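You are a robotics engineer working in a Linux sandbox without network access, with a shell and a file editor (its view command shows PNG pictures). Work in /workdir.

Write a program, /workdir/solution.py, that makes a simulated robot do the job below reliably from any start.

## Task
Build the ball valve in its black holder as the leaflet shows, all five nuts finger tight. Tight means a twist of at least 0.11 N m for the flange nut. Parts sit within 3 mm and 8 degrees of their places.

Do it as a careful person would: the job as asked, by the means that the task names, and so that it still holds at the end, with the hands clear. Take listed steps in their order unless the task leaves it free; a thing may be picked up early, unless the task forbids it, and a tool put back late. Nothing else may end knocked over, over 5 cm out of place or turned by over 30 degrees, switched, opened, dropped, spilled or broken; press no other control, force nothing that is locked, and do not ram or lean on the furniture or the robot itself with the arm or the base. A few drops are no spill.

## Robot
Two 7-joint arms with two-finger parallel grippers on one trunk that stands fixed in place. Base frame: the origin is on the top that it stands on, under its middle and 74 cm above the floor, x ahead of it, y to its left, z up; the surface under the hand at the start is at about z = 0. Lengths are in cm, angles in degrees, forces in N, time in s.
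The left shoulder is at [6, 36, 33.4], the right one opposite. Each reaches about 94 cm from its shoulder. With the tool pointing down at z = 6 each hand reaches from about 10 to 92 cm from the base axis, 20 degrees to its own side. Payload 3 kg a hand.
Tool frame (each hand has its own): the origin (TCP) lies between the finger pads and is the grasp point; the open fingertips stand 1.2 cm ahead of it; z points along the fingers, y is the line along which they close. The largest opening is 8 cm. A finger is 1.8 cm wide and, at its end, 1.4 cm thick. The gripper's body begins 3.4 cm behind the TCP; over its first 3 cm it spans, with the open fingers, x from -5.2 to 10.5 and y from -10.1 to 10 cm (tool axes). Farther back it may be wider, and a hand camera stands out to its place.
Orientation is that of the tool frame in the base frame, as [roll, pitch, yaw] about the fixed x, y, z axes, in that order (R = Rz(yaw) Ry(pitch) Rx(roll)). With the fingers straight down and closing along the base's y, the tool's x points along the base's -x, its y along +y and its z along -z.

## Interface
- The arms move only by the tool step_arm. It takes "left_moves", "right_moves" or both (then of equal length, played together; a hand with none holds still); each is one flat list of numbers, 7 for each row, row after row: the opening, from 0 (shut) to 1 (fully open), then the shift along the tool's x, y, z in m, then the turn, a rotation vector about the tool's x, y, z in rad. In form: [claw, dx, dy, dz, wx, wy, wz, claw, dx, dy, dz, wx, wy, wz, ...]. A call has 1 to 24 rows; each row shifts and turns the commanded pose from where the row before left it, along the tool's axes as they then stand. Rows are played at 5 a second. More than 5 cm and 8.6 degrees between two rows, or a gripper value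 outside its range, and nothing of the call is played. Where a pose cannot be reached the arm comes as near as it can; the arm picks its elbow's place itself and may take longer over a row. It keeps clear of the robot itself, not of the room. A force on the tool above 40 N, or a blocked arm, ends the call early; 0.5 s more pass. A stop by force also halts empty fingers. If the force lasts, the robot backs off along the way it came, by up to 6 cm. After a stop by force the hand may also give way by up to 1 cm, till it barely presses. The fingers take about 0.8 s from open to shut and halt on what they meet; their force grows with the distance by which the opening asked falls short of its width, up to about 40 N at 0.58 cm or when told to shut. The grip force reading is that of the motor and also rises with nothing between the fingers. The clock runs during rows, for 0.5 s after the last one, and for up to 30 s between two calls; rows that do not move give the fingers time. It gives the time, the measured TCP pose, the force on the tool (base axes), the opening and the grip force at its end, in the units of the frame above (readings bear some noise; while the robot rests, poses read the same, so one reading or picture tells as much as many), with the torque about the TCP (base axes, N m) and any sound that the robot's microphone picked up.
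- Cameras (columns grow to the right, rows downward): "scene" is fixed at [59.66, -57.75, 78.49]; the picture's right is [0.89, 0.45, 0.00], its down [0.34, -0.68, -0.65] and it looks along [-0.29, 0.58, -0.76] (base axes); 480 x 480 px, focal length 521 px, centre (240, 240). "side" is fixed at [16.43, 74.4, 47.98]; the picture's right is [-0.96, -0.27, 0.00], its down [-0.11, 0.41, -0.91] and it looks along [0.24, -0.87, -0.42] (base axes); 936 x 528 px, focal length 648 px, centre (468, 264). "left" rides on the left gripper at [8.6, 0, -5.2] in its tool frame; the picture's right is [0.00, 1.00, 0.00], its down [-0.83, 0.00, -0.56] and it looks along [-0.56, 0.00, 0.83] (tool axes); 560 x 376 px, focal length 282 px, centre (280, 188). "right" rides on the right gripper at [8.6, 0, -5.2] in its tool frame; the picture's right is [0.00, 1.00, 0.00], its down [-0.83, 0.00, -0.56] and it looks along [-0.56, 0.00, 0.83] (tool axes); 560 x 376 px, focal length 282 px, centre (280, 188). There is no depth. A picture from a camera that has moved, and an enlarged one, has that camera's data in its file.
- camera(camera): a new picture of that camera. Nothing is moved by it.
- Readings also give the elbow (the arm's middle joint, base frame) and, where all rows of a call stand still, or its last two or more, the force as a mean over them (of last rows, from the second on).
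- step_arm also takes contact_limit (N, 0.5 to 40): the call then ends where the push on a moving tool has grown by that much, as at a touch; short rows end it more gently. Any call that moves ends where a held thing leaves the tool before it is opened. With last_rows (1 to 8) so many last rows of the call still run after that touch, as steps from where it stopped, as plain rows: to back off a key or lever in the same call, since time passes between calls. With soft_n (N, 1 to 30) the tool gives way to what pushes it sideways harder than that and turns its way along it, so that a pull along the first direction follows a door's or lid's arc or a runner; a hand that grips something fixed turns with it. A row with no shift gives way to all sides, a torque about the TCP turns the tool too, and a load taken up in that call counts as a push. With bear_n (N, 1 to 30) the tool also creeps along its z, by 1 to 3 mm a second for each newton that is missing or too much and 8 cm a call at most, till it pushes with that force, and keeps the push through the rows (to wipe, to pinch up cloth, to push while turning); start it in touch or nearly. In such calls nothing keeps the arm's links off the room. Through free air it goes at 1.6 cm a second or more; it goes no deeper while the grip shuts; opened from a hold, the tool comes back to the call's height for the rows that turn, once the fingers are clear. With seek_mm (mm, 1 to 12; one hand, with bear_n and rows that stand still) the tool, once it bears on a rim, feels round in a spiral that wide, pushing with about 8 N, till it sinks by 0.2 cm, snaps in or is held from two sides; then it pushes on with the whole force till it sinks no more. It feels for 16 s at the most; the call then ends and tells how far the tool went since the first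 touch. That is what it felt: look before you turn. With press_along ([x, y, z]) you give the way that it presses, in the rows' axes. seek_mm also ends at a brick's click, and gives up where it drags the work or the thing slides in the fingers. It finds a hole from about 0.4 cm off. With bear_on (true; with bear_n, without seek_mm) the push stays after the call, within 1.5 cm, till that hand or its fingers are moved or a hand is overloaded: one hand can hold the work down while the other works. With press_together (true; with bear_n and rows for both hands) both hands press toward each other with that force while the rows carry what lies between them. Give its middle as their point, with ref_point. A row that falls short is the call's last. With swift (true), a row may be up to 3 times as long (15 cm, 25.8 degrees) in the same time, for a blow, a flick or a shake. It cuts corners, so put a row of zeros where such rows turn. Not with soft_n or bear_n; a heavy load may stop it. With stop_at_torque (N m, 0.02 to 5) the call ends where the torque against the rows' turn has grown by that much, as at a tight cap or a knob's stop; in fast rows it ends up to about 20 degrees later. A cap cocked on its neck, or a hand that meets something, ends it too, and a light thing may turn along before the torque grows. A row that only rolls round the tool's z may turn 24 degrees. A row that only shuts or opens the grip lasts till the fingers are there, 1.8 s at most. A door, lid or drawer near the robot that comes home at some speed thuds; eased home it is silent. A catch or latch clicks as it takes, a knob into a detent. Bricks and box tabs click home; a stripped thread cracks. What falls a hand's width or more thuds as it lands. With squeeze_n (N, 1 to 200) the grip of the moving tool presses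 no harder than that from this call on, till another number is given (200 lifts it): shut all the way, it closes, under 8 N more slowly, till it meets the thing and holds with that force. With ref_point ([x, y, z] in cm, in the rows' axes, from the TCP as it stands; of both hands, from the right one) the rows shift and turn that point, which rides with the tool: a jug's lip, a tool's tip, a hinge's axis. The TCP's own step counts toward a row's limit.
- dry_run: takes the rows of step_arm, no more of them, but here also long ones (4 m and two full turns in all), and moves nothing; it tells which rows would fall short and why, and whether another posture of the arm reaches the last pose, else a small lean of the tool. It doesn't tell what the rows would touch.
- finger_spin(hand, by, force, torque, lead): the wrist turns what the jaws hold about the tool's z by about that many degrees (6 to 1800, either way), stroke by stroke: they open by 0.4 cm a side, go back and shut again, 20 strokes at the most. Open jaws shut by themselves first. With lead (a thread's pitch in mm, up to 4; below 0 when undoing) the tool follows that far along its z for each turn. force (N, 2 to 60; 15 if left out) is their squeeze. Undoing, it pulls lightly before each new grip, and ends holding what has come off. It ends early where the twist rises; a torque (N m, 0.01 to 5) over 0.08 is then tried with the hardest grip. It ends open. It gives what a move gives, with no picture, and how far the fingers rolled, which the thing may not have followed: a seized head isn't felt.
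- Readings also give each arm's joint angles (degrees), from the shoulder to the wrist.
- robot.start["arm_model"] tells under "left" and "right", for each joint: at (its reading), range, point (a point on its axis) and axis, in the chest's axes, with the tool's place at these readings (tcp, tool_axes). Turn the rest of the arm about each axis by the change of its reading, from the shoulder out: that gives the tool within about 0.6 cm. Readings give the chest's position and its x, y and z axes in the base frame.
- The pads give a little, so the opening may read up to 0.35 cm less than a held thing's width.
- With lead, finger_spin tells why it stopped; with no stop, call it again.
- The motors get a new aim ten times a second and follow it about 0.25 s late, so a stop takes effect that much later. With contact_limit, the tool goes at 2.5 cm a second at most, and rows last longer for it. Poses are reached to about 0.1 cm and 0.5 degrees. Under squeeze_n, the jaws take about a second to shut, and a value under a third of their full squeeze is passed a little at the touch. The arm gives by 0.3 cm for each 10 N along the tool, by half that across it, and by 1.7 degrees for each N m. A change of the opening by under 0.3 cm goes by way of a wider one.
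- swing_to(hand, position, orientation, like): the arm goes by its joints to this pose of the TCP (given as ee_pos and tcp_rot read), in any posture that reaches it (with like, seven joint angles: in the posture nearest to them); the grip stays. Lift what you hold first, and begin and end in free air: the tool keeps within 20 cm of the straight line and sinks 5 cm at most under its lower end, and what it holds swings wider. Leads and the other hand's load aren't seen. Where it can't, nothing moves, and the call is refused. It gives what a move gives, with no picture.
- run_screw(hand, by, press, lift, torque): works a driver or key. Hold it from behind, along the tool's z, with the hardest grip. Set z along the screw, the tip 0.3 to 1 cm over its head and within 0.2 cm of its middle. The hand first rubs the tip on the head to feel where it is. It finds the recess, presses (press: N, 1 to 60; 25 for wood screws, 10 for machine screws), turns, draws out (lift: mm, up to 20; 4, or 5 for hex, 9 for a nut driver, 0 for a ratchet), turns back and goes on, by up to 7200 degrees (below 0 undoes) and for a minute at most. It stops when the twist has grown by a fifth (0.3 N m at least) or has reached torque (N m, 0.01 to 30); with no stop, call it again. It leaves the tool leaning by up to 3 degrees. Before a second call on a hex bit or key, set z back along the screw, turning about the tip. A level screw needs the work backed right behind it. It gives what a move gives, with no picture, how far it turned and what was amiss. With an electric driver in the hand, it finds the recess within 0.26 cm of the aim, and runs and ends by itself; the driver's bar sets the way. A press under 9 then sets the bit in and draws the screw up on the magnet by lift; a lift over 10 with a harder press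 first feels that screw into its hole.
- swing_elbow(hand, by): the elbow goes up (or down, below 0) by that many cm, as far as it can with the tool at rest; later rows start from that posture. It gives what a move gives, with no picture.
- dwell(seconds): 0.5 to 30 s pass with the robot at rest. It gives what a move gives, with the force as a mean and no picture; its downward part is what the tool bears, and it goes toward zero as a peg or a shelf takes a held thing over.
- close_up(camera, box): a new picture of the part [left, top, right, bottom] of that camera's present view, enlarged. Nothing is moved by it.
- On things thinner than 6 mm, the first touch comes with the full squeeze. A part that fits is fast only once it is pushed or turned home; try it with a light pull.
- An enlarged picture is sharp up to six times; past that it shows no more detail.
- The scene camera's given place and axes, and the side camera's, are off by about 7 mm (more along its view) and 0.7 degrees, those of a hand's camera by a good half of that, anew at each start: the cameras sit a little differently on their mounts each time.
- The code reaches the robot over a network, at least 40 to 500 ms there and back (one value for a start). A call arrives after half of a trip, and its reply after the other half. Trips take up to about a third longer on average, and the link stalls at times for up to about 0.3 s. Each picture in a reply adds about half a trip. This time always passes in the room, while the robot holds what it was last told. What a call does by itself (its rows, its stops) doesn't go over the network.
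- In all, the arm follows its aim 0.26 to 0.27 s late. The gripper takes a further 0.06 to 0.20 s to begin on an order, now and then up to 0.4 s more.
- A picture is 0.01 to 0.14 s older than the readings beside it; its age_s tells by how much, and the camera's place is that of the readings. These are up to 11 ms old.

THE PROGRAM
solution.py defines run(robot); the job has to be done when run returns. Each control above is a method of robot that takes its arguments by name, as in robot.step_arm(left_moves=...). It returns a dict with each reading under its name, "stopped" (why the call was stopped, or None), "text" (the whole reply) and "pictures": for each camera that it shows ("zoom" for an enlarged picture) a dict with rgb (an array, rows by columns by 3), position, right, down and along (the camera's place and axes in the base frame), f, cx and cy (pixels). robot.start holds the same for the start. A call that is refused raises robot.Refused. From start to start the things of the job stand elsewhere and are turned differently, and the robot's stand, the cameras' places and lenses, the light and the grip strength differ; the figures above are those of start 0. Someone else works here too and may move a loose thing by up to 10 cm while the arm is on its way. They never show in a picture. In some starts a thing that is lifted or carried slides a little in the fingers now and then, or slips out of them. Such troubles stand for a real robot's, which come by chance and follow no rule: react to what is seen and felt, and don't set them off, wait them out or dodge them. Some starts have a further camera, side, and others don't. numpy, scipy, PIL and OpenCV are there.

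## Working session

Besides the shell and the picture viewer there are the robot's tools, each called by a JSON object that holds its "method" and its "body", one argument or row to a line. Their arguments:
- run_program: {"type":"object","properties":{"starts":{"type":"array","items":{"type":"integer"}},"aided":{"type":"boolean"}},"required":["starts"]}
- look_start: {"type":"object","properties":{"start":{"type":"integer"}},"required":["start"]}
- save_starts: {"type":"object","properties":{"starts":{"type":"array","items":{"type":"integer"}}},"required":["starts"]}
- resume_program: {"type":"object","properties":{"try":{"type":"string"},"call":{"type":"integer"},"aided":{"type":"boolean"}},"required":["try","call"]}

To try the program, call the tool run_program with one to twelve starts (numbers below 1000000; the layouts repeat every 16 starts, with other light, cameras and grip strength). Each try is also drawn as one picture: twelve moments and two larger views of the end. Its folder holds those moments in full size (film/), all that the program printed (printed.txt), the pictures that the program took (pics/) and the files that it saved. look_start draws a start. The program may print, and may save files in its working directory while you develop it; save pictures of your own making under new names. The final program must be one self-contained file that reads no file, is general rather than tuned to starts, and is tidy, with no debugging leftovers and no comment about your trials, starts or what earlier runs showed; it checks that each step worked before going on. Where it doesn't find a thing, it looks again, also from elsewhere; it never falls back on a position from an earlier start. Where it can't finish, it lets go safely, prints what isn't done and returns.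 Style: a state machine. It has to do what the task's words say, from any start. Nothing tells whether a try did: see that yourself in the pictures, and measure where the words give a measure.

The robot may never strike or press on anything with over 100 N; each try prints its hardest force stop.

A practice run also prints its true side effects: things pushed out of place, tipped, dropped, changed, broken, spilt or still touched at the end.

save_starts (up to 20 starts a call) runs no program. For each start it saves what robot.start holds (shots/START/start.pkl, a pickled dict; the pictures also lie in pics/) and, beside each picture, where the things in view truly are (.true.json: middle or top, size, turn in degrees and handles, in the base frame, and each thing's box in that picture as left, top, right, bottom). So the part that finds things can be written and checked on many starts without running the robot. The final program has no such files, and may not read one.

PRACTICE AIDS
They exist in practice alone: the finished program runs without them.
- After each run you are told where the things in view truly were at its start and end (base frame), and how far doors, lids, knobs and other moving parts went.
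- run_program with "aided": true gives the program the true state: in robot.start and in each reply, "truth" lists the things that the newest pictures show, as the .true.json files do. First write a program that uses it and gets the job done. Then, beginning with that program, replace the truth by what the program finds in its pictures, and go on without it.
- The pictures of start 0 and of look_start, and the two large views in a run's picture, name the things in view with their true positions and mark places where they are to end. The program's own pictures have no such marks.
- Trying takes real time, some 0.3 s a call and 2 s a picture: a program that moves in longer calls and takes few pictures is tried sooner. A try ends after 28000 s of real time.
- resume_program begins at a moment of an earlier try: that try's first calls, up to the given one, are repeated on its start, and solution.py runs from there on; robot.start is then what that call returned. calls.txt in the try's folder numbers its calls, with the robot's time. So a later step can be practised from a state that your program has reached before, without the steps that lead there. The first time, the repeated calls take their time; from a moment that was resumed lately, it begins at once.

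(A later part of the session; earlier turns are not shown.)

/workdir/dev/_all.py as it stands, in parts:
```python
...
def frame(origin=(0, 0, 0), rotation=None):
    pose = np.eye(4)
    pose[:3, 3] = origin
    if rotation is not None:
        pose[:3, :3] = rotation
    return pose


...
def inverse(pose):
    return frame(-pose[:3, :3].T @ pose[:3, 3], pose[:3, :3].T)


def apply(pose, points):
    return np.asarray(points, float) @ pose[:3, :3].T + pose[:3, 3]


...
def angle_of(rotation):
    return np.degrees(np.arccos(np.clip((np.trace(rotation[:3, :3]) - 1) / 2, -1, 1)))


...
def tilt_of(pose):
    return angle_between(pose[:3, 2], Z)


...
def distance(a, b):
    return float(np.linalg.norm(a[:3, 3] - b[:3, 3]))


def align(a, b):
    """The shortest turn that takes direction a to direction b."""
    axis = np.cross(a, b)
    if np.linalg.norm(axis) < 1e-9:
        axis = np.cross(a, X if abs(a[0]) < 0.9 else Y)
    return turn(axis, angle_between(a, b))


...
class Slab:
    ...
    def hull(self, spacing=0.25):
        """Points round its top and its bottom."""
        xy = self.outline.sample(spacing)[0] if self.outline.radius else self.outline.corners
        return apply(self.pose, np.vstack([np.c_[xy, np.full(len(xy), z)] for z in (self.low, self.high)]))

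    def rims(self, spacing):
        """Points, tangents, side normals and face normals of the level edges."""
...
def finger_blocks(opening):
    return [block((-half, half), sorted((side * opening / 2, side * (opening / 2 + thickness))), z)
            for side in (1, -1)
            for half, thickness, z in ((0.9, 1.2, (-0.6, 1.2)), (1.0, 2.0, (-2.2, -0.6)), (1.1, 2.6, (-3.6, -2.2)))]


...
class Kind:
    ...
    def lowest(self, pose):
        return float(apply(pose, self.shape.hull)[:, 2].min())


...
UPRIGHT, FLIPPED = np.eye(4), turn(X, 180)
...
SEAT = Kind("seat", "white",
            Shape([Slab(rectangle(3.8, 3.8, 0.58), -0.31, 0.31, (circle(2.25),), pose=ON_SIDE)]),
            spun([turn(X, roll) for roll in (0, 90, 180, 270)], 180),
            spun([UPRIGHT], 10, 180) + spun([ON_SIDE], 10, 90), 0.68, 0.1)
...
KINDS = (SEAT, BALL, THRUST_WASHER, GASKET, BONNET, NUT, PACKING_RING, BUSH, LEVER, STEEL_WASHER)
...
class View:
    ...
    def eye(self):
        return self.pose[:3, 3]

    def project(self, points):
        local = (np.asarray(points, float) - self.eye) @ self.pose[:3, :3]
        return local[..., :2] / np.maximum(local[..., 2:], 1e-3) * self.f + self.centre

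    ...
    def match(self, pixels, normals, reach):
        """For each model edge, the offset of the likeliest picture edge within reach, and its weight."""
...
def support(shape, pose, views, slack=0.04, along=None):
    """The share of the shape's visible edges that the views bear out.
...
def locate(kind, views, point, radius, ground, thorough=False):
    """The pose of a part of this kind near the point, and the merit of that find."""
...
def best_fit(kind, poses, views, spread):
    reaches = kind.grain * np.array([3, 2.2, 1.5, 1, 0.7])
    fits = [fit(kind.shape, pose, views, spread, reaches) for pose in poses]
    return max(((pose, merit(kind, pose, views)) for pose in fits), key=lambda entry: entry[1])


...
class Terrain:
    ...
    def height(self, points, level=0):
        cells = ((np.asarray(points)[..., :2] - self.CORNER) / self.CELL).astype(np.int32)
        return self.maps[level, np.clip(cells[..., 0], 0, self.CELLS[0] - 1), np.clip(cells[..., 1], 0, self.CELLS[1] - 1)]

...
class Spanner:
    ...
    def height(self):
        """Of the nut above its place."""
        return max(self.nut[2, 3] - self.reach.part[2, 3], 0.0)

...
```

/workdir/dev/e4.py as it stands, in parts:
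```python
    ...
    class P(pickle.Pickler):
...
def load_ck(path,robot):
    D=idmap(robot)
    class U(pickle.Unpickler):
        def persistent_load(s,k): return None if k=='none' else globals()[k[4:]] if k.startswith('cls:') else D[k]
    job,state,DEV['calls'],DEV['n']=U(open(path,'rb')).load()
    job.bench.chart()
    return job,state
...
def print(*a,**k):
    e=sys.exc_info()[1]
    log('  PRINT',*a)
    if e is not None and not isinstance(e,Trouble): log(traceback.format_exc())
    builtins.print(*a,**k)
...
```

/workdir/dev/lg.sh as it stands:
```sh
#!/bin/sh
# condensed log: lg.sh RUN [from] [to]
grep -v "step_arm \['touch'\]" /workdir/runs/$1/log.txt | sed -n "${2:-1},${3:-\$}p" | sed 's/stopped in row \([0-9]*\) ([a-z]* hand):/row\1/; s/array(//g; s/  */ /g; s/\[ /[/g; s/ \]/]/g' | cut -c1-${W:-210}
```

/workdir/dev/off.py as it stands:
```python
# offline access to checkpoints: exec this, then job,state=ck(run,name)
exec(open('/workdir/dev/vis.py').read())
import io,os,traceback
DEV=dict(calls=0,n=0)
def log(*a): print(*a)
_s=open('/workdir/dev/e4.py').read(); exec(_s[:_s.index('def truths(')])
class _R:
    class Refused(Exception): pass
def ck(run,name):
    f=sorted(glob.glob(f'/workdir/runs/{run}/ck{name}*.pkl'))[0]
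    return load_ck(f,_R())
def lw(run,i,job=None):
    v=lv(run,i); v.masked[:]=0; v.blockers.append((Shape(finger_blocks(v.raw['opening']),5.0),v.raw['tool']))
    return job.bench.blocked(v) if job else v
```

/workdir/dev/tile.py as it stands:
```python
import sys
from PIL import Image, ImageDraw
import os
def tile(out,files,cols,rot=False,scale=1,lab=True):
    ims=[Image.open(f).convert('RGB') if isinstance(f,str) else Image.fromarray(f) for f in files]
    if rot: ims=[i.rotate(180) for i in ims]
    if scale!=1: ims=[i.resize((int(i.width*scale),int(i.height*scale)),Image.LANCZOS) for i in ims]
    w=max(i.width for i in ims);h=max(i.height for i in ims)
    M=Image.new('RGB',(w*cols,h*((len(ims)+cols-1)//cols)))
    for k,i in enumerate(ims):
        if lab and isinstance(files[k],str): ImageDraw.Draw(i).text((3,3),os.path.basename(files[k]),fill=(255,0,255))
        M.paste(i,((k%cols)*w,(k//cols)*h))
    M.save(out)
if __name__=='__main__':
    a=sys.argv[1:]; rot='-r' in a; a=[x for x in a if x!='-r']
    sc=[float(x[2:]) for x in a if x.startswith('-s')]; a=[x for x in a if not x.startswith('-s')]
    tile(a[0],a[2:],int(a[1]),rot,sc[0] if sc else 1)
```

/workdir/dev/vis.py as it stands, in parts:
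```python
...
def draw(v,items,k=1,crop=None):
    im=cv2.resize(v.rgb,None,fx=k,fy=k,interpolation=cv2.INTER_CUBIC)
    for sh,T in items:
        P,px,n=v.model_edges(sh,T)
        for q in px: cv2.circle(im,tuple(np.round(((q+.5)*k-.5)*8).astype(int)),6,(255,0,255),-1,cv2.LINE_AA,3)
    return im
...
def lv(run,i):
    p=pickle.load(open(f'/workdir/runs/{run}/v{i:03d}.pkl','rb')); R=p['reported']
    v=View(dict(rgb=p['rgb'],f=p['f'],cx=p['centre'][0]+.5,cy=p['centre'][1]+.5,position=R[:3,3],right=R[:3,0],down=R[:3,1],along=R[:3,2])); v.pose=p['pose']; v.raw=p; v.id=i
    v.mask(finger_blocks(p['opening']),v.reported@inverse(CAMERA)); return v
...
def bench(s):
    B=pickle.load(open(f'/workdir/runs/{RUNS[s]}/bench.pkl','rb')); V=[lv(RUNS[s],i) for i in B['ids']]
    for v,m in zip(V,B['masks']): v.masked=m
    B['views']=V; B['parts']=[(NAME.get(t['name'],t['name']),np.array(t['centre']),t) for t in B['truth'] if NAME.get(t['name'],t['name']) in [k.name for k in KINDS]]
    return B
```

View /workdir/v/a.png

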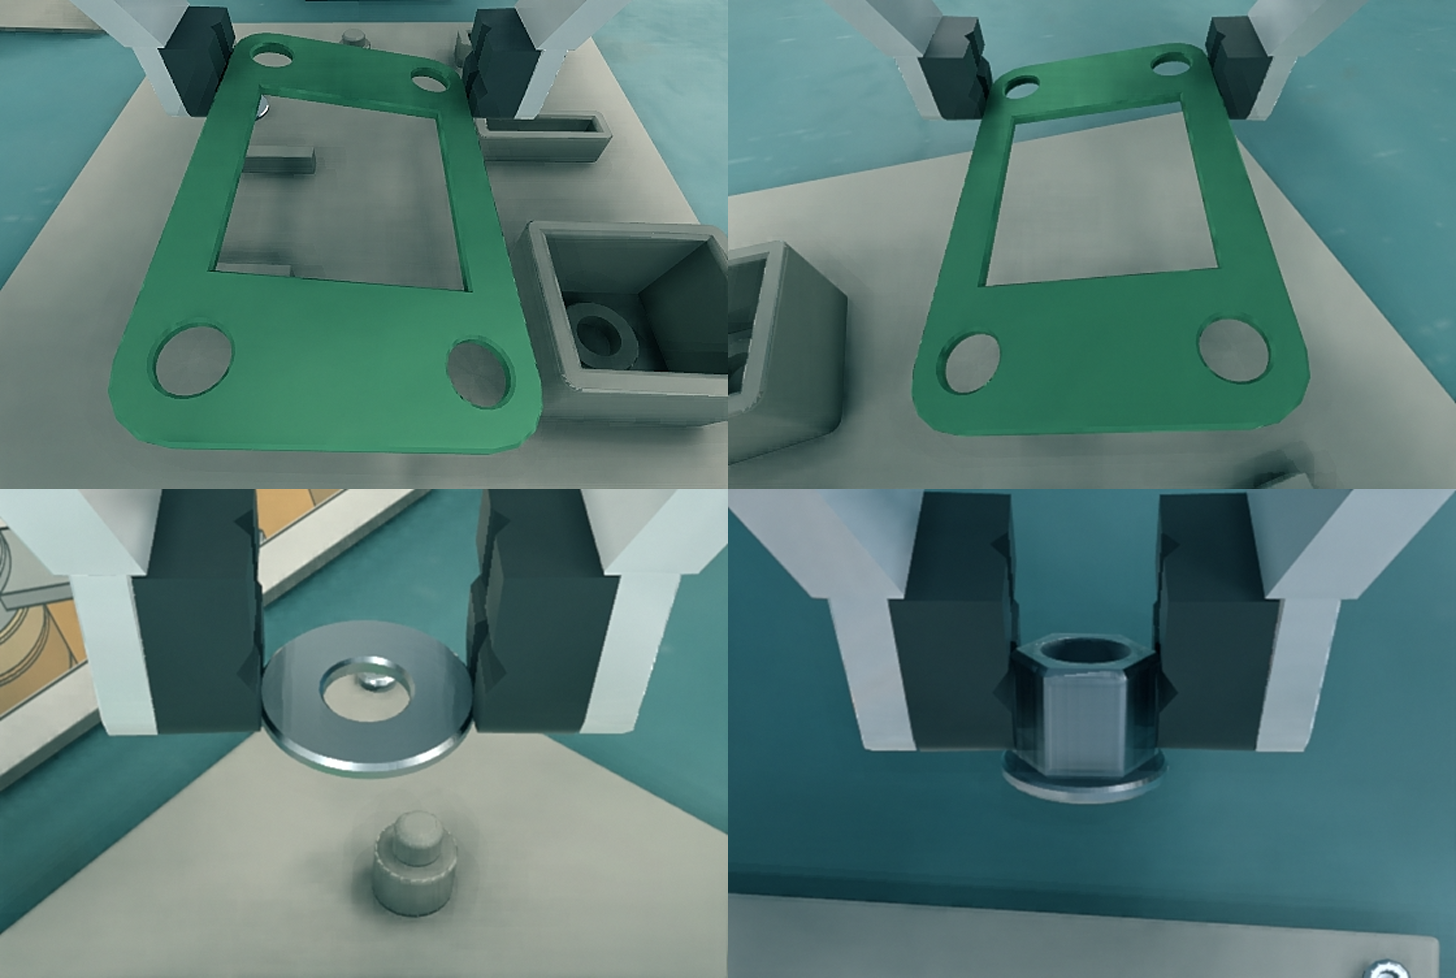

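```bash
cd /workdir && W=200 sh dev/lg.sh 022_start21 | sed -n '/INSERT gasket/,/TICK_OFF gasket/p'; echo; W=260 sh dev/lg.sh 022_start31 | grep -v REFUSED | head -52; echo; W=200 sh dev/lg.sh 022_start29 | sed -n '/SQUARE_UP/,/TICK_OFF lever/p'
```

```text
[231 462s] INSERT gasket cpu 65 real 501 rss 287
[234 468s] NOT IN h 2.19 off [-0.01 -0.05] F [-0.3, 0.4, 0.5] T [0.01, -0.03, 0.0]
[236 470s] held v68 same [3.05 -0. 0.65] open 5.57 | [3.2 -0.1 0.5]
[239 476s] NOT IN h 2.24 off [0. -0.04] F [-0.2, 0.1, 0.4] T [-0.02, 0.0, 0.02]
[241 477s] held v69 same [3.05 -0. 0.65] open 5.57 | [3.2 -0. 0.5]
[244 483s] NOT IN h 2.30 off [0.05 0.01] F [-0.3, -0.3, -0.6] T [-0.01, 0.0, -0.01]
[246 484s] held v70 same [3.05 -0. 0.65] open 5.57 | [3.2 -0. 0.6]
[249 490s] NOT IN h 2.35 off [0.02 0.14] F [0.7, 0.1, 0.0] T [-0.01, 0.01, 0.0]
[251 492s] held v71 same [3.05 -0. 0.65] open 5.57 | [3.2 -0. 0.6]
[254 500s] in h 0.50 off [-0.08 -0.] F [0.2, -2.1, 0.6] T [-0.01, -0.04, -0.04]
[255 501s] CHECK gasket cpu 67 real 542 rss 287
[259 504s] stem [72, 73] top [-0.05 0.02 13.15] yaw 0.7 | ball [-0. -0.1 7.4] y0 t0
[259 504s] placed [72, 73] [-0.05 -0.09 6.41] yaw -0.4 tilt 0.7 h 0.01 merit 0.93 | gasket [-0.1 -0.2 6.4] y0 t0
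[259 504s] TICK_OFF gasket cpu 67 real 545 rss 287

[0 0s] ORIENT seat cpu 0 real 0 rss 102
[50 82s] SURVEY seat cpu 3 real 56 rss 309
[81 130s] survey () seat0.80(-16,-6) seat0.80(-23,-6) gask1.09(-32,5) leve1.21(27,4) bonn1.11(-7,-14) pack1.02(7,-12) glan1.01(11,2) nut0.99(34,-20) nut1.03(31,-5) nut1.08(18,-21) thru0.79(-17,2) nut1.00(18,-1) ball0.89(-17,-25) nut1.11(45,-10) stee1.11(-20,6)
[97 189s] examine ball True [29, 30] [-16.98 -25.02 2.38] yaw -167.9 tilt 0.0 {'ball': 1.15} | ball [-17. -25.1 5.8] y12 t0
[97 189s] FIND seat cpu 51 real 266 rss 309
[103 201s] examine seat True [31, 32] [-16.48 -6.64 2.85] yaw 179.5 tilt 2.8 {'seat': 1.21} | seat [-16.5 -6.5 2.7] y0 t0
[103 201s] PICK seat cpu 52 real 274 rss 309
[109 217s] approach 6 #0 left cost 1.7 lean 3 yaw -136 lift 0.00 w 0.62
[114 223s] gripped 0.63 refit [-0.02 0.02 0.01] err [-0.09 0.09 -0.09] F [-1.3, 0.3, 0.6]
[117 225s] held v34 same [0.09 -0. 2.19] open 0.63 | [0.3 0. 2.2]
[117 225s] CARRY seat cpu 53 real 290 rss 309
[122 234s] held v35 MOVED [0.76 0.01 0.49] rot [0. 30.4 0.] [0.85 0.01 2.68] open 0.63 | [0.2 -0.1 2.3]
[122 234s] CARRY seat cpu 53 real 301 rss 309
[122 234s] PRINT seat: its place cannot be reached
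[122 234s] RECOVER seat cpu 53 real 301 rss 309
[122 234s] PUT_DOWN seat cpu 53 real 301 rss 309
[123 234s] ! dry_run ["left hand would fall short: row 14, 15, 16, 17 (row 14: the arm would meet the robot's body; short by 3.5 cm and 6.0 degrees; another posture of the arm reaches the last pose)"]
[125 238s] ! swing_to ['heard: thud, thud', 'stopped (left hand): the held thing left the tool; the commanded pose is now the measured one']
[132 246s] survey ([17.85, 13.98, 67.01]),) seat0.80(-23,-6) leve1.21(27,4) bonn1.11(-7,-14) pack1.02(7,-12) glan1.01(11,2) nut0.99(34,-20) nut1.03(31,-5) nut1.08(18,-21) nut1.00(18,-1) ball1.15(-17,-25) nut1.11(45,-10) gask1.19(-28,20) stee0.96(-20,6) thru0.8
[132 246s] PRINT seat: it slipped out
[132 246s] RECOVER seat cpu 65 real 330 rss 309
[132 246s] FIND seat cpu 65 real 330 rss 309
[136 263s] examine seat True [39, 40] [-23.05 -6.45 2.57] yaw 178.4 tilt 4.0 {'seat': 1.15} | seat [-23. -6.5 2.7] y0 t0
[136 263s] PICK seat cpu 67 real 340 rss 309
[141 284s] approach 5 #0 right cost 2.4 lean 8 yaw 44 lift 0.00 w 0.62
[146 289s] gripped 0.63 refit [-0.01 -0.02 -0.05] err [0.14 -0.03 0.04] F [0.3, -0.5, 0.2]
[149 292s] held v42 same [-0.52 0. 2.04] open 0.63 | [-0.5 -0. 1.8]
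[149 292s] CARRY seat cpu 67 real 359 rss 309
[152 296s] held v43 same [-0.52 0. 2.04] open 0.63 | [-0.5 -0. 1.8]
[152 296s] INSERT seat cpu 67 real 366 rss 309
[155 303s] NOT IN h 2.79 off [0.03 -0.02] F [-0.1, 0.3, -0.4] T [-0.01, 0.0, 0.01]
[157 304s] held v44 same [-0.52 0. 2.04] open 0.63 | [-0.4 -0. 1.9]
[160 309s] NOT IN h 4.04 off [-0.06 0.14] F [0.8, 1.0, 1.0] T [0.0, 0.0, 0.02]
[161 314s] ! step_arm ['the right tool went since the first touch: [-0.02, 0.01, -2.39]', 'row2 it sank and bears again, or is held from two sides; the commanded pose is now the measured one']
[161 314s] in h 1.57 off [-0.07 0.07] F [-0.2, -0.7, 0.7] T [0.02, -0.02, 0.0]
[162 315s] CHECK seat cpu 68 real 388 rss 309
[166 318s] placed [45, 46] [-1.91 0.01 4.] yaw -1.2 tilt 0.0 h 0.00 merit 0.87 | seat [-2. -0. 4.] y0 t0
[166 318s] TICK_OFF seat cpu 68 real 391 rss 309
[166 318s] FIND seat cpu 68 real 391 rss 309
[205 380s] survey () seat0.80(-16,-6) seat0.80(-23,-6) gask1.17(-27,20) leve1.21(27,4) bonn1.10(-7,-14) pack0.95(7,-12) glan0.96(11,2) nut1.23(34,-20) nut1.03(18,-1) nut1.01(45,-10) nut1.43(18,-21) nut1.00(31,-5) nut0.77(-17,-26) stee0.98(-20,6) nut0.72(13,11)
[213 424s] examine seat False [59, 60, 61] [-16.5 -6.5 2.7] yaw 45.0 tilt 0.0 {'seat': 0.5} | 
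[217 429s] examine seat False [62, 63] [-23. -6.5 2.7] yaw 45.0 tilt 0.0 {'seat': 0.43} | 
[257 502s] survey () seat0.80(-16,-6) seat0.80(-23,-6) gask1.15(-26,19) leve1.20(28,5) bonn0.86(-7,-14) pack0.93(7,-12) glan1.05(11,2) nut1.00(34,-20) nut1.17(45,-10) ball1.05(-17,-25) nut1.05(31,-5) nut1.06(18,-21) nut1.02(18,-1) thru0.82(-17,1) stee0.92(-20,
[263 544s] examine seat False [79, 80] [-16.5 -6.5 2.7] yaw 45.0 tilt 0.0 {'seat': 0.41} | 
[274 566s] examine seat False [81, 82, 83] [-23. -6.5 2.7] yaw 45.0 tilt 0.0 {'seat': 0.63} | 
[274 566s] PRINT seat: no seat is to be seen
[274 566s] RECOVER seat cpu 160 real 634 rss 334
[274 566s] FIND seat cpu 160 real 634 rss 334
[310 619s] survey () seat0.80(-16,-6) seat0.80(-23,-6) gask1.14(-27,20) leve1.22(27,4) bonn1.06(-8,-14) nut0.89(7,-12) glan1.00(11,1) nut1.09(34,-20) nut1.00(45,-10) nut1.04(18,-1) nut1.00(31,-5) thru0.74(-17,1) nut1.21(18,-21) ball1.13(-17,-26) stee0.91(-20,6
[318 664s] examine seat False [97, 98, 99] [-16.5 -6.5 2.7] yaw 45.0 tilt 0.0 {'seat': 0.48} | 
[322 669s] examine seat False [100, 101] [-23. -6.5 2.7] yaw 45.0 tilt 0.0 {'seat': 0.44} | 
[364 743s] survey () seat0.80(-16,-6) seat0.80(-23,-6) gask1.14(-26,19) leve1.30(29,4) bonn1.04(-6,-14) pack0.96(7,-12) glan1.10(11,2) nut1.13(34,-20) ball0.81(-17,-25) nut1.12(18,-21) nut0.81(31,-5) nut1.05(18,-1) nut1.18(45,-10) thru0.79(-16,1) nut0.81(38,-1

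[704 1339s] SQUARE_UP lever cpu 106 real 1409 rss 298
[708 1344s] approach 4 #0 left cost 0.4 lean 1 yaw -90 lift 0.04 w 0.81
[715 1352s] FIND lever cpu 106 real 1419 rss 298
[722 1366s] examine lever True [177, 178] [30.37 4.12 1.25] yaw -2.1 tilt 0.0 {'lever': 1.26} | lever [28. 4.2 1.3] y-2 t0
[722 1366s] PICK lever cpu 109 real 1429 rss 298
[725 1374s] approach 3 #0 right cost 2.9 lean 0 yaw -92 lift 0.23 w 1.93
[729 1378s] PRINT lever: the fingers met something
[729 1378s] RECOVER lever cpu 111 real 1436 rss 298
[729 1378s] FIND lever cpu 111 real 1436 rss 298
[734 1384s] examine lever True [180, 181] [30.39 4.12 1.25] yaw -2.1 tilt 0.0 {'lever': 1.27} | lever [28. 4.2 1.3] y-2 t0
[734 1384s] PICK lever cpu 114 real 1443 rss 298
[737 1392s] approach 3 #0 right cost 3.5 lean 30 yaw -92 lift 0.42 w 1.93
[742 1398s] gripped 1.92 refit [-0. -0. -0.03] err [0.09 0.04 -0.09] F [-0.1, -0.3, -0.6]
[745 1400s] held v183 same [3.22 0. 3.31] open 1.92 | [-1. -0. 0.8]
[745 1400s] CARRY lever cpu 115 real 1454 rss 298
[748 1404s] held v184 same [3.22 0. 3.31] open 1.92 | [-1. -0. 0.7]
[748 1404s] INSERT lever cpu 115 real 1459 rss 298
[749 1404s] stem [185] top [-0.14 0.04 13.15] yaw 0.0 | ball [-0.1 -0. 7.4] y-1 t0
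[752 1410s] NOT IN h 2.49 off [0.05 0.09] F [0.1, 0.1, 0.0] T [0.05, 0.0, 0.02]
[754 1411s] held v186 same [3.22 0. 3.31] open 1.92 | [-1. 0. 0.7]
[755 1411s] stem [187] top [-0.1 0.06 13.15] yaw 0.0 | ball [-0.1 -0. 7.4] y-1 t0
[758 1419s] NOT IN h 0.69 off [0.05 0.04] F [-0.4, -1.2, 0.3] T [0.03, 0.01, 0.04]
[759 1422s] ! step_arm ['the right tool went since the first touch: [-0.02, -0.06, -1.13]', 'row2 it sank and bears again, or is held from two sides; the commanded pose is now the measured one']
[759 1422s] in h -0.41 off [0.01 0.02] F [-0.7, -1.0, 0.6] T [0.01, 0.02, 0.02]
[760 1424s] CHECK lever cpu 116 real 1486 rss 298
[764 1426s] stem [188, 189] top [-0.04 0.04 13.15] yaw 0.0 | ball [0. -0. 7.4] y0 t0
[764 1426s] placed [188, 189] [7.27 0.07 10.61] yaw -0.2 tilt 7.6 h 0.46 merit 0.68 | lever [4.9 0.1 10.6] y0 t7
[767 1430s] stem [188, 189, 190] top [0.04 0.07 13.15] yaw 0.0 | ball [0. -0. 7.4] y0 t0
[767 1430s] placed [188, 189, 190] [7.3 0.07 10.28] yaw -0.2 tilt 6.2 h -0.01 merit 1.09 | lever [4.9 0.1 10.6] y0 t7
[767 1430s] TICK_OFF lever cpu 118 real 1492 rss 298
```

```bash
cd /workdir && export OMP_NUM_THREADS=1 && sed -n 1,60p dev/vis.py | grep -n "^def " ; cat > /tmp/s1.py <<'E'
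exec(open('/workdir/dev/off.py').read())
j,_=ck('022_start31','0117'); held=j.held
j2,_=ck('022_start31','0122'); 
ims=[]
for i in (34,35):
    v=lw('022_start31',i,j); T=v.raw['tool']
    ims+= [v.rgb.copy()]
    for h in (held,j2.held):
        print(i,[round(support(SEAT.shape,T@h,[v],0.06),2)])
        ims.append(draw(v,[(SEAT.shape,T@h)]))
tile('v/a.png',[cv2.resize(i[::-1,::-1],None,fx=.9,fy=.9) for i in ims],3)
E
grep -n "def draw" -A12 dev/vis.py; python3 /tmp/s1.py
```

```text
8:def load(f,mount=None):
10:def draw(v,items,k=1,crop=None):
17:def dimfit(mk,d,T,views,spread,reaches=(.4,.3,.2,.12,.08,.06,.05,.04,.04),fixed=(),sd=.1):
36:def lv(run,i):
42:def bench(s):
10:def draw(v,items,k=1,crop=None):
11-    im=cv2.resize(v.rgb,None,fx=k,fy=k,interpolation=cv2.INTER_CUBIC)
12-    for sh,T in items:
13-        P,px,n=v.model_edges(sh,T)
14-        for q in px: cv2.circle(im,tuple(np.round(((q+.5)*k-.5)*8).astype(int)),6,(255,0,255),-1,cv2.LINE_AA,3)
15-    return im
16-from scipy.spatial import cKDTree
17-def dimfit(mk,d,T,views,spread,reaches=(.4,.3,.2,.12,.08,.06,.05,.04,.04),fixed=(),sd=.1):
18-    d=dict(d); names=[k for k in d if k not in fixed]; d0=dict(d)
19-    T=fit(mk(d),T,views,spread,(.5,.4,.3,.2)); 
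20-    for reach in reaches:
21-        sh=mk(d); S2={k:mk({**d,k:d[k]+1e-6}) for k in names}; rows=[]
22-        for v in views:
34 [0.75]
34 [0.73]
35 [0.84]
35 [0.9]
```

View /workdir/v/a.png

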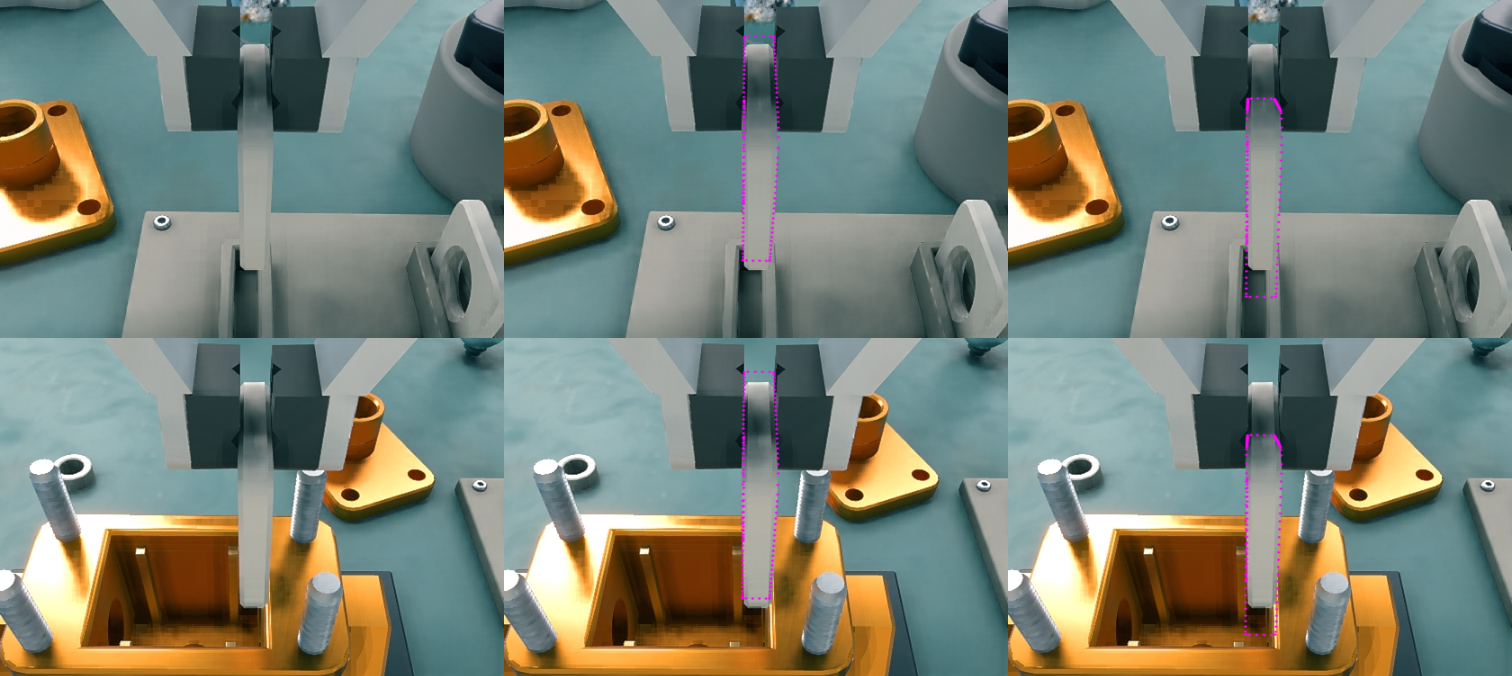

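```bash
cd /workdir && export OMP_NUM_THREADS=1 && cat > dev/exam.py <<'E'
# exam.py RUN...: re-run locate+settle on logged examinations, against truth
exec(open('/workdir/dev/off.py').read())
import re
NM={'valve seat':'seat','valve ball':'ball','bonnet gasket':'gasket','valve bonnet':'bonnet','flange nut':'nut','valve lever':'lever'}
KN={k.name:k for k in KINDS}
def cases(run):
    L=open(f'runs/{run}/log.txt').read().split('\n')
    for l in L:
        m=re.match(r'\[(\d+) .*examine ([a-z ]+) True \[([\d, ]+)\] \[([^\]]+)\]',l)
        if m:
            f=glob.glob(f'runs/{run}/ck{int(m[1]):04d}_*.pkl')
            if not f: continue
            j,_=load_ck(f[0],_R()); K=KN[m[2]]; V=[lw(run,int(i),j) for i in m[3].split(',')]
            p=apply(j.bench.holder,np.array(m[4].split(),float))
            T=[t for t in V[-1].raw['truth'] or [] if NM.get(t['name'],t['name'])==K.name]
            if T: yield j,K,V,p,min(T,key=lambda t:np.linalg.norm(t['centre']-p))
CEN={'ball':(0,0,3.4),'bonnet':(0,0,.8),'lever':(-2.37,0,0)}
if __name__=='__main__':
  for run in sys.argv[1:]:
    for j,K,V,p,t in cases(run):
        g=j.bench.ground; P,w=locate(K,V,p,.5,g,True); under=g.height(apply(P,K.shape.rims[0])); o=''
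        e=lambda P:(apply(P,CEN.get(K.name,(0,0,0)))-t['centre']).round(2)
        for rest in (UPRIGHT,FLIPPED):
            tilt=align((P@rest)[:3,2],Z)
            if angle_of(tilt)<25:
                for z in np.unique(under):
                    lev=frame(P[:3,3],(tilt@P)[:3,:3]); lev[2,3]+=z-K.lowest(lev); d=distance(lev,P)
                    if d<.45:
                        lev,w2=best_fit(K,[lev],V,(.2,.2,.02,0,0,10)); o+=' | z%.1f d%.2f w%.2f %s'%(z,d,w2,e(lev))
        print(run[9:],K.name[:6],'t%d'%t['tilt'],'est t%.0f w%.2f'%(tilt_of(P),w),e(P),o,flush=True)
E
(python3 dev/exam.py 022_start1 022_start27 022_start21 022_start31 > /tmp/a.txt 2>&1 & python3 dev/exam.py 022_start22 022_start26 022_start29 022_start18 > /tmp/b.txt 2>&1; wait); cat /tmp/a.txt /tmp/b.txt | sed 's/  */ /g; s/\[ /[/g; s/ \]/]/g; s/0\././g' | sort -s -k2,2 | awk '{print}' | grep -v "nut t0 est t[0-9] .*d\.0" | cut -c1-130
```

```text
1 ball t0 est t1 w1.04 [-.02 .03 -.03] | z.8 d.02 w.97 [-.02 .03 -.02]
1 ball t0 est t0 w1.00 [.01 .02 .09] | z.8 d.10 w.94 [. .02 -.01]
27 ball t99 est t99 w.87 [.03 .06 .06] 
27 ball t99 est t100 w.78 [.03 .06 .09] 
27 ball t99 est t99 w.78 [.09 .02 .02] 
21 ball t0 est t1 w.99 [.13 -.01 .01] | z.8 d.02 w1.02 [.14 . -.01]
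21 ball t0 est t1 w1.01 [.14 . -.04] | z.8 d.02 w.98 [.14 -.08 -.01]
31 ball t0 est t1 w1.15 [.03 -. -.01] | z.0 d.00 w1.11 [.05 .01 -.02]
22 ball t0 est t1 w1.00 [.02 -.06 .03] | z.8 d.04 w.99 [.04 .01 -.02]
22 ball t0 est t1 w.97 [.05 .17 -.26] | z.8 d.25 w.86 [.05 .11 -.02]
22 ball t0 est t1 w1.05 [.03 .06 -.21] | z.8 d.20 w1.00 [.01 . -.02]
26 ball t0 est t0 w1.10 [-.01 .03 -.03] | z.0 d.02 w1.06 [-.02 .03 -.02]
26 ball t0 est t1 w1.06 [-. .02 .01] | z.0 d.02 w1.05 [-.01 .03 -.01]
29 ball t0 est t0 w1.15 [.03 -.03 -.05] | z.0 d.04 w1.13 [.03 -.03 -.02]
29 ball t0 est t1 w1.10 [.06 -.03 -.05] | z.0 d.04 w1.08 [.06 -.03 -.02]
18 ball t0 est t0 w1.00 [.08 .01 -.09] | z.0 d.08 w.99 [.05 -.02 -.01]
18 ball t0 est t0 w.94 [.09 .02 -.04] | z.0 d.03 w.93 [.08 .02 -.02]
1 bonnet t9 est t10 w1.07 [-.02 .04 -.01] | z.8 d.05 w.50 [.17 .04 .04]
27 bonnet t0 est t0 w.96 [.05 .02 -.02] | z.8 d.03 w.95 [.05 .03 -.04]
21 bonnet t5 est t5 w.90 [.14 -.04 -.22] | z.0 d.23 w.68 [.16 .08 -.49]
22 bonnet t0 est t0 w.96 [.05 .01 -.03] | z.0 d.02 w.95 [.04 .01 -.04]
26 bonnet t0 est t1 w.85 [.06 .08 -.05] | z.0 d.00 w.85 [.07 .09 -.04]
29 bonnet t0 est t0 w1.02 [-.01 -. -.08] | z.8 d.03 w1.03 [-.01 .01 -.06]
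18 bonnet t5 est t5 w.95 [.07 -.05 -.03] | z.0 d.43 w.55 [.15 -.02 -.45] | z.8 d.37 w.57 [.1 -. .34]
1 gasket t0 est t0 w1.14 [.04 .02 -.04] 
27 gasket t11 est t11 w1.09 [.01 -.02 -.09] 
27 gasket t11 est t11 w1.05 [.04 .02 -.02] 
21 gasket t0 est t0 w1.13 [.16 -.04 -.1] 
22 gasket t11 est t11 w1.15 [-.03 .09 -.1] 
22 gasket t11 est t10 w1.05 [.03 .04 -.01] 
22 gasket t11 est t9 w1.06 [.02 .02 .06] 
22 gasket t11 est t10 w1.10 [-.03 -.03 -.02] 
26 gasket t11 est t11 w1.15 [.05 -.02 -.11] 
26 gasket t11 est t11 w1.12 [.04 .02 -.18] | z.8 d.42 w.52 [.16 .07 -.6]
26 gasket t168 est t13 w1.10 [.07 .02 .07] 
29 gasket t8 est t8 w1.16 [-.04 -.01 -.06] 
18 gasket t7 est t7 w1.13 [.08 . -.01] 
1 gland t0 est t0 w1.06 [.09 -.03 .04] | z.8 d.01 w1.06 [.08 -.02 .04]
27 gland t0 est t1 w1.07 [.01 .03 .03] | z.8 d.02 w1.08 [. .03 .04]
21 gland t0 est t2 w.99 [.14 -.05 .07] | z.0 d.02 w.97 [.13 -.06 .07]
22 gland t0 est t3 w1.05 [-.03 -.03 -.05] | z.0 d.10 w.97 [-.02 . -.02]
26 gland t0 est t3 w1.07 [.03 -.05 .01] | z.0 d.04 w1.01 [.03 -.02 .04]
29 gland t0 est t2 w1.05 [.03 -.04 .06] | z.0 d.01 w1.04 [.03 -.03 .07]
18 gland t33 est t33 w.97 [.1 .06 -.06] 
1 lever t0 est t5 w1.23 [.01 .04 .06] 
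27 lever t7 est t7 w1.20 [.09 .03 -.06] 
21 lever t0 est t1 w1.25 [.15 .02 -.06] | z.8 d.03 w1.23 [.15 .02 -.04]
22 lever t24 est t22 w1.15 [-.02 .04 -.04] | z.8 d.36 w.83 [-.04 .02 -.39]
22 lever t0 est t1 w1.31 [-.04 .06 -.08] | z.0 d.05 w1.26 [-.06 .07 -.03]
26 lever t0 est t4 w1.26 [.04 .03 .] | z.8 d.02 w1.18 [.03 .03 -.]
29 lever t0 est t4 w1.26 [.01 .03 -.08] | z.8 d.05 w1.20 [.02 .03 -.05]
29 lever t0 est t5 w1.27 [. .01 -.06] | z.8 d.04 w1.24 [.02 .01 -.05]
18 lever t0 est t1 w1.24 [.04 -.05 -.02] | z.8 d.01 w1.23 [.04 -.05 -.02]
1 nut t0 est t4 w1.18 [.09 -.01 -.1] | z.8 d.10 w1.13 [.07 -. -.02]
21 nut t0 est t1 w1.12 [.12 -.04 .11] | z.0 d.11 w1.07 [.13 -.03 .01]
21 nut t0 est t5 w1.18 [.1 . -.13] | z.8 d.13 w1.10 [.13 -.04 -.01]
21 nut t101 est t98 w1.08 [.14 -.01 -.06] 
21 nut t101 est t104 w.99 [.09 .06 -.03] 
21 nut t101 est t105 w1.08 [.17 -.01 -.12] 
21 nut t101 est t108 w1.17 [.1 -.13 -.27] 
21 nut t101 est t101 w1.15 [.1 -.03 -.2] 
21 nut t101 est t102 w1.21 [.06 -.04 -.24] 
21 nut t101 est t102 w1.20 [.06 -.02 -.25] 
21 nut t101 est t102 w1.26 [.06 -.02 -.26] 
21 nut t101 est t102 w1.21 [.06 -.03 -.26] 
21 nut t101 est t105 w1.13 [.05 -.01 -.29] 
22 nut t41 est t44 w1.15 [.02 .03 -.08] 
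22 nut t101 est t102 w1.02 [-.05 .04 -.09] 
22 nut t101 est t107 w1.17 [.1 -.06 -.06] 
22 nut t36 est t38 w1.15 [-.02 . -.07] 
29 nut t42 est t45 w1.11 [.01 -.01 .09] 
1 packin t40 est t41 w1.03 [.04 .06 -.09] 
27 packin t0 est t1 w1.02 [.02 .04 -.02] | z.0 d.01 w1.02 [.02 .04 -.03]
21 packin t0 est t1 w.87 [.14 -.02 .02] | z.0 d.05 w.86 [.13 -.02 .]
22 packin t0 est t1 w.98 [-.04 .01 -.05] | z.8 d.02 w.99 [-.05 .02 -.04]
26 packin t0 est t1 w.92 [.05 .06 .02] | z.0 d.05 w.94 [.04 .06 .01]
29 packin t0 est t1 w1.10 [-.02 .04 -.04] | z.0 d.01 w1.09 [-.03 .04 -.04]
18 packin t0 est t2 w1.02 [.04 -.01 -.09] | z.0 d.06 w1.02 [.04 .01 -.07]
1 seat t0 est t0 w1.11 [.04 .04 -.09] | z.8 d.09 w1.07 [.04 .05 -.04]
1 seat t0 est t1 w1.01 [-.02 .07 -.09] | z.8 d.09 w.96 [.01 .03 -.02]
27 seat t0 est t1 w1.06 [. .07 -.07] | z.8 d.07 w1.04 [.01 .07 -.04]
27 seat t0 est t1 w1.17 [.1 .06 -.05] | z.8 d.05 w1.14 [.09 .04 -.02]
21 seat t0 est t1 w1.11 [.07 -.06 -.18] | z.8 d.18 w.80 [.06 -.08 -.01]
21 seat t0 est t1 w1.05 [.06 .02 -.02] | z.8 d.02 w1.06 [.06 .01 -.03]
31 seat t0 est t3 w1.19 [-.1 -.14 .13] | z.8 d.13 w1.06 [-.07 -.11 .]
31 seat t0 est t4 w1.15 [-.01 .03 -.13] | z.8 d.13 w1.01 [.06 -.12 -.03]
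22 seat t0 est t1 w1.10 [-.01 -. -.12] | z.8 d.12 w.91 [-. .02 -.03]
22 seat t0 est t1 w1.14 [.06 .07 -.15] | z.8 d.15 w.78 [.06 .03 -.02]
22 seat t0 est t0 w1.20 [.07 .05 -.15] | z.8 d.15 w1.03 [.04 .04 -.02]
26 seat t0 est t0 w1.19 [.03 .01 -.03] | z.8 d.03 w1.17 [.04 .01 -.01]
26 seat t0 est t1 w1.06 [. .01 -.] | z.8 d.00 w1.05 [. -. -.]
29 seat t0 est t1 w1.01 [. .02 -.01] | z.8 d.01 w.97 [-.02 .06 -.]
29 seat t0 est t1 w1.11 [.02 .07 -.11] | z.8 d.11 w1.01 [.03 .01 -.01]
18 seat t0 est t1 w1.22 [-.08 -.17 -.2] | z.8 d.20 w1.03 [-.03 -.02 -.01]
18 seat t0 est t1 w1.08 [.03 -.03 .02] | z.8 d.02 w1.04 [.04 -.05 .]
1 steel t0 est t2 w.97 [.02 .08 -.08] | z.8 d.08 w.89 [.02 .11 -.02]
1 steel t0 est t2 w1.02 [.01 .09 -.1] | z.8 d.10 w.94 [.04 .09 -.05]
1 steel t0 est t2 w1.01 [-. .09 -.11] | z.8 d.11 w.87 [.04 .12 -.03]
1 steel t0 est t2 w1.00 [.03 .09 -.08] | z.8 d.08 w.94 [.06 .09 -.03]
1 steel t0 est t2 w1.00 [.02 .09 -.08] | z.8 d.08 w.94 [.04 .1 -.03]
1 steel t0 est t2 w.99 [.04 .09 -.06] | z.8 d.06 w.95 [.06 .09 -.03]
1 steel t0 est t2 w1.00 [. .1 -.12] | z.8 d.12 w.80 [.03 .15 -.01]
27 steel t0 est t4 w1.01 [.01 .03 -.01] | z.8 d.01 w.99 [.01 .02 -.02]
21 steel t0 est t4 w1.00 [.12 -.05 -.16] | z.8 d.16 w.94 [.1 -.06 -.03]
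21 steel t0 est t4 w1.01 [.11 -.06 -.16] | z.8 d.16 w.93 [.11 -.06 -.03]
21 steel t0 est t2 w.88 [.09 -.05 -.03] | z.8 d.03 w.87 [.08 -.07 -.]
22 steel t0 est t2 w.96 [.04 .02 -.07] | z.8 d.07 w.91 [.06 .02 -.03]
26 steel t0 est t1 w1.05 [.06 .06 -.14] | z.8 d.14 w.92 [.06 .04 -.02]
29 steel t0 est t4 w1.07 [.08 .06 -.1] | z.8 d.10 w.98 [.09 .06 -.01]
18 steel t0 est t4 w.96 [.09 -.01 -.05] | z.8 d.05 w.95 [.1 -.02 -.03]
1 thrust t0 est t2 w1.11 [.02 .04 -.13] | z1.6 d.06 w1.09 [.03 .04 -.09]
27 thrust t0 est t5 w.99 [.04 .06 -.06] | z1.6 d.01 w.90 [.02 .07 -.07]
21 thrust t0 est t6 w1.01 [.09 -.02 -.09] | z1.6 d.03 w.94 [.1 -.02 -.09]
22 thrust t0 est t2 w1.17 [.02 .03 -.14] | z1.6 d.07 w1.14 [.02 .03 -.09]
26 thrust t0 est t4 w1.12 [.04 .02 -.04] | z1.6 d.02 w1.05 [.04 .02 -.04]
29 thrust t0 est t3 w1.13 [.01 .05 -.07] | z1.6 d.01 w1.06 [. .05 -.05]
18 thrust t0 est t4 w1.05 [-.03 -.03 -.12] | z1.6 d.05 w1.00 [-.04 -.03 -.07]
```

```bash
cd /workdir && export OMP_NUM_THREADS=1 && cat > /tmp/f1.py <<'E'
exec(open('/workdir/dev/off.py').read())
ims=[]
for run,i in (('022_start21',216),('022_start29',202),('022_start27',75),('022_start29',182)):
    v=lv(run,i); T=v.raw['tool']; k=1.3; im=cv2.resize(v.rgb,None,fx=k,fy=k,interpolation=cv2.INTER_CUBIC)
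    for s in finger_blocks(v.raw['opening']):
        H=s.hull(); lo,hi=H.min(0),H.max(0)
        P=np.array([[hi[0],lo[1],lo[2]],[hi[0],hi[1],lo[2]],[hi[0],hi[1],hi[2]],[hi[0],lo[1],hi[2]]])
        cv2.polylines(im,[np.round((v.project(apply(T,P))+.5)*k-.5).astype(np.int32)],True,(255,0,255),1)
    ims.append(im[::-1,::-1])
tile('v/a.png',ims,2)
E
python3 /tmp/f1.py; cat src/a_head.py | sed -n 1,94p
```

```text
"""Assemble the ball valve in its holder with two arms.

Lengths are in cm and angles in degrees.  Poses are 4 x 4 matrices in the base frame.
"""
import contextlib
import copy
import functools
import itertools
from dataclasses import dataclass, field, replace

import cv2
import numpy as np
from scipy import ndimage
from scipy.spatial.transform import Rotation

# ---------------------------------------------------------------- geometry

X, Y, Z = np.eye(3)


def unit(v):
    v = np.asarray(v, float)
    return v / np.sqrt((v * v).sum(-1, keepdims=True) + 1e-24)


def frame(origin=(0, 0, 0), rotation=None):
    pose = np.eye(4)
    pose[:3, 3] = origin
    if rotation is not None:
        pose[:3, :3] = rotation
    return pose


def shift(x=0.0, y=0.0, z=0.0):
    return frame((x, y, z))


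def turn(axis, degrees):
    return frame(rotation=cv2.Rodrigues(unit(axis) * np.radians(degrees))[0])


def inverse(pose):
    return frame(-pose[:3, :3].T @ pose[:3, 3], pose[:3, :3].T)


def apply(pose, points):
    return np.asarray(points, float) @ pose[:3, :3].T + pose[:3, 3]


def rotvec(rotation):
    return Rotation.from_matrix(rotation[:3, :3]).as_rotvec()


def angle_of(rotation):
    return np.degrees(np.arccos(np.clip((np.trace(rotation[:3, :3]) - 1) / 2, -1, 1)))


def angle_between(a, b):
    return np.degrees(np.arccos(np.clip(unit(a) @ unit(b), -1, 1)))


def yaw_of(pose):
    return np.degrees(np.arctan2(pose[1, 0], pose[0, 0]))


def tilt_of(pose):
    return angle_between(pose[:3, 2], Z)


def wrap(degrees, period=360.0):
    return (degrees + period / 2) % period - period / 2


def distance(a, b):
    return float(np.linalg.norm(a[:3, 3] - b[:3, 3]))


def align(a, b):
    """The shortest turn that takes direction a to direction b."""
    axis = np.cross(a, b)
    if np.linalg.norm(axis) < 1e-9:
        axis = np.cross(a, X if abs(a[0]) < 0.9 else Y)
    return turn(axis, angle_between(a, b))


def nudged(pose, step):
    """The pose shifted by step[:3] and turned about its origin by step[3:] (rad), in base axes."""
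    return frame(pose[:3, 3] + step[:3], cv2.Rodrigues(np.array(step[3:], float))[0] @ pose[:3, :3])


def between(a, b, share):
    return nudged(a, share * np.r_[b[:3, 3] - a[:3, 3], rotvec(b[:3, :3] @ a[:3, :3].T)])
```

View /workdir/v/a.png

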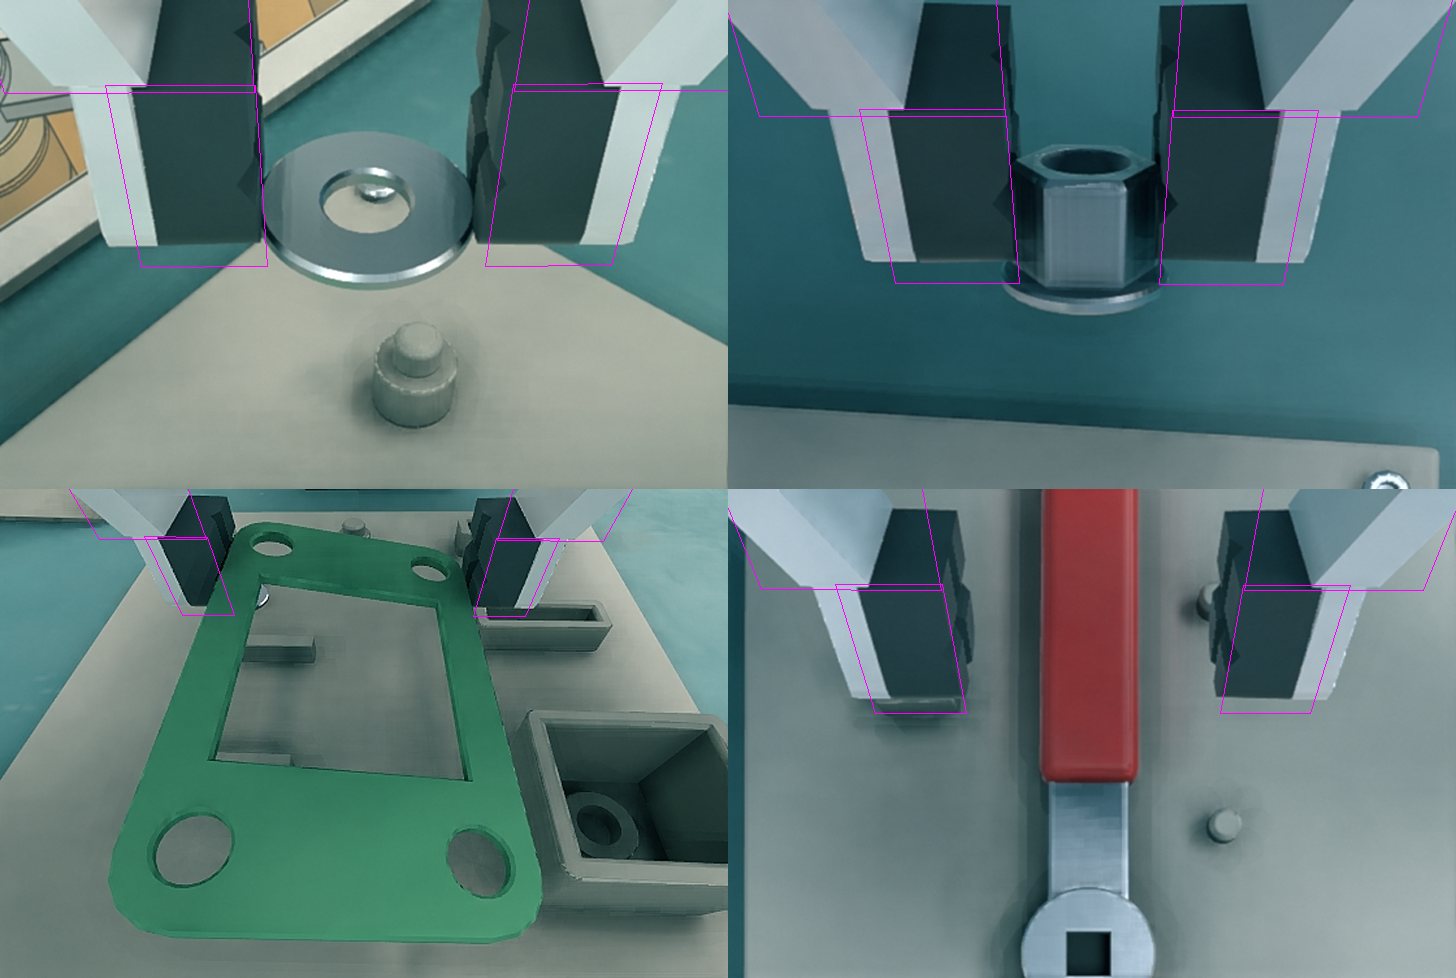

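```bash
cd /workdir && export OMP_NUM_THREADS=1 && cat > /tmp/f2.py <<'E'
exec(open('/workdir/dev/off.py').read())
# rectify pictures onto the plane x=const of the tool
ims=[]
for run,i,x in (('022_start29',1,.95),('022_start29',183,.95),('022_start27',75,.95)):
    v=lv(run,i); T=v.raw['tool']; op=v.raw['opening']
    if i==1: v.pose=v.reported@lv(run,183).reported.__array__().dot(np.eye(4)).__class__.__call__ if False else v.reported@(inverse(lv(run,183).reported)@lv(run,183).pose)
    ys,zs=np.meshgrid(np.arange(-.5,4,.01),np.arange(-4.5,1.6,.01))
    for s in (1,):
        P=np.stack([np.full_like(ys,x),s*(op/2+ys),zs],-1); px=v.project(apply(T,P)).astype(np.float32)
        im=cv2.remap(v.rgb,px,None,cv2.INTER_CUBIC)
        for y in np.arange(0,4,.5): cv2.line(im,(int((y+.5)*100),0),(int((y+.5)*100),609),(255,0,255) if y%1==0 else (120,0,120),1)
        for z in np.arange(-4,1.6,1): cv2.line(im,(0,int((z+4.5)*100)),(449,int((z+4.5)*100)),(255,255,0),1); cv2.putText(im,'%d'%z,(2,int((z+4.5)*100)-3),0,.5,(255,255,0),1)
        ims.append(im)
tile('v/a.png',ims,3)
E
python3 /tmp/f2.py
```

```text
(no output)
```

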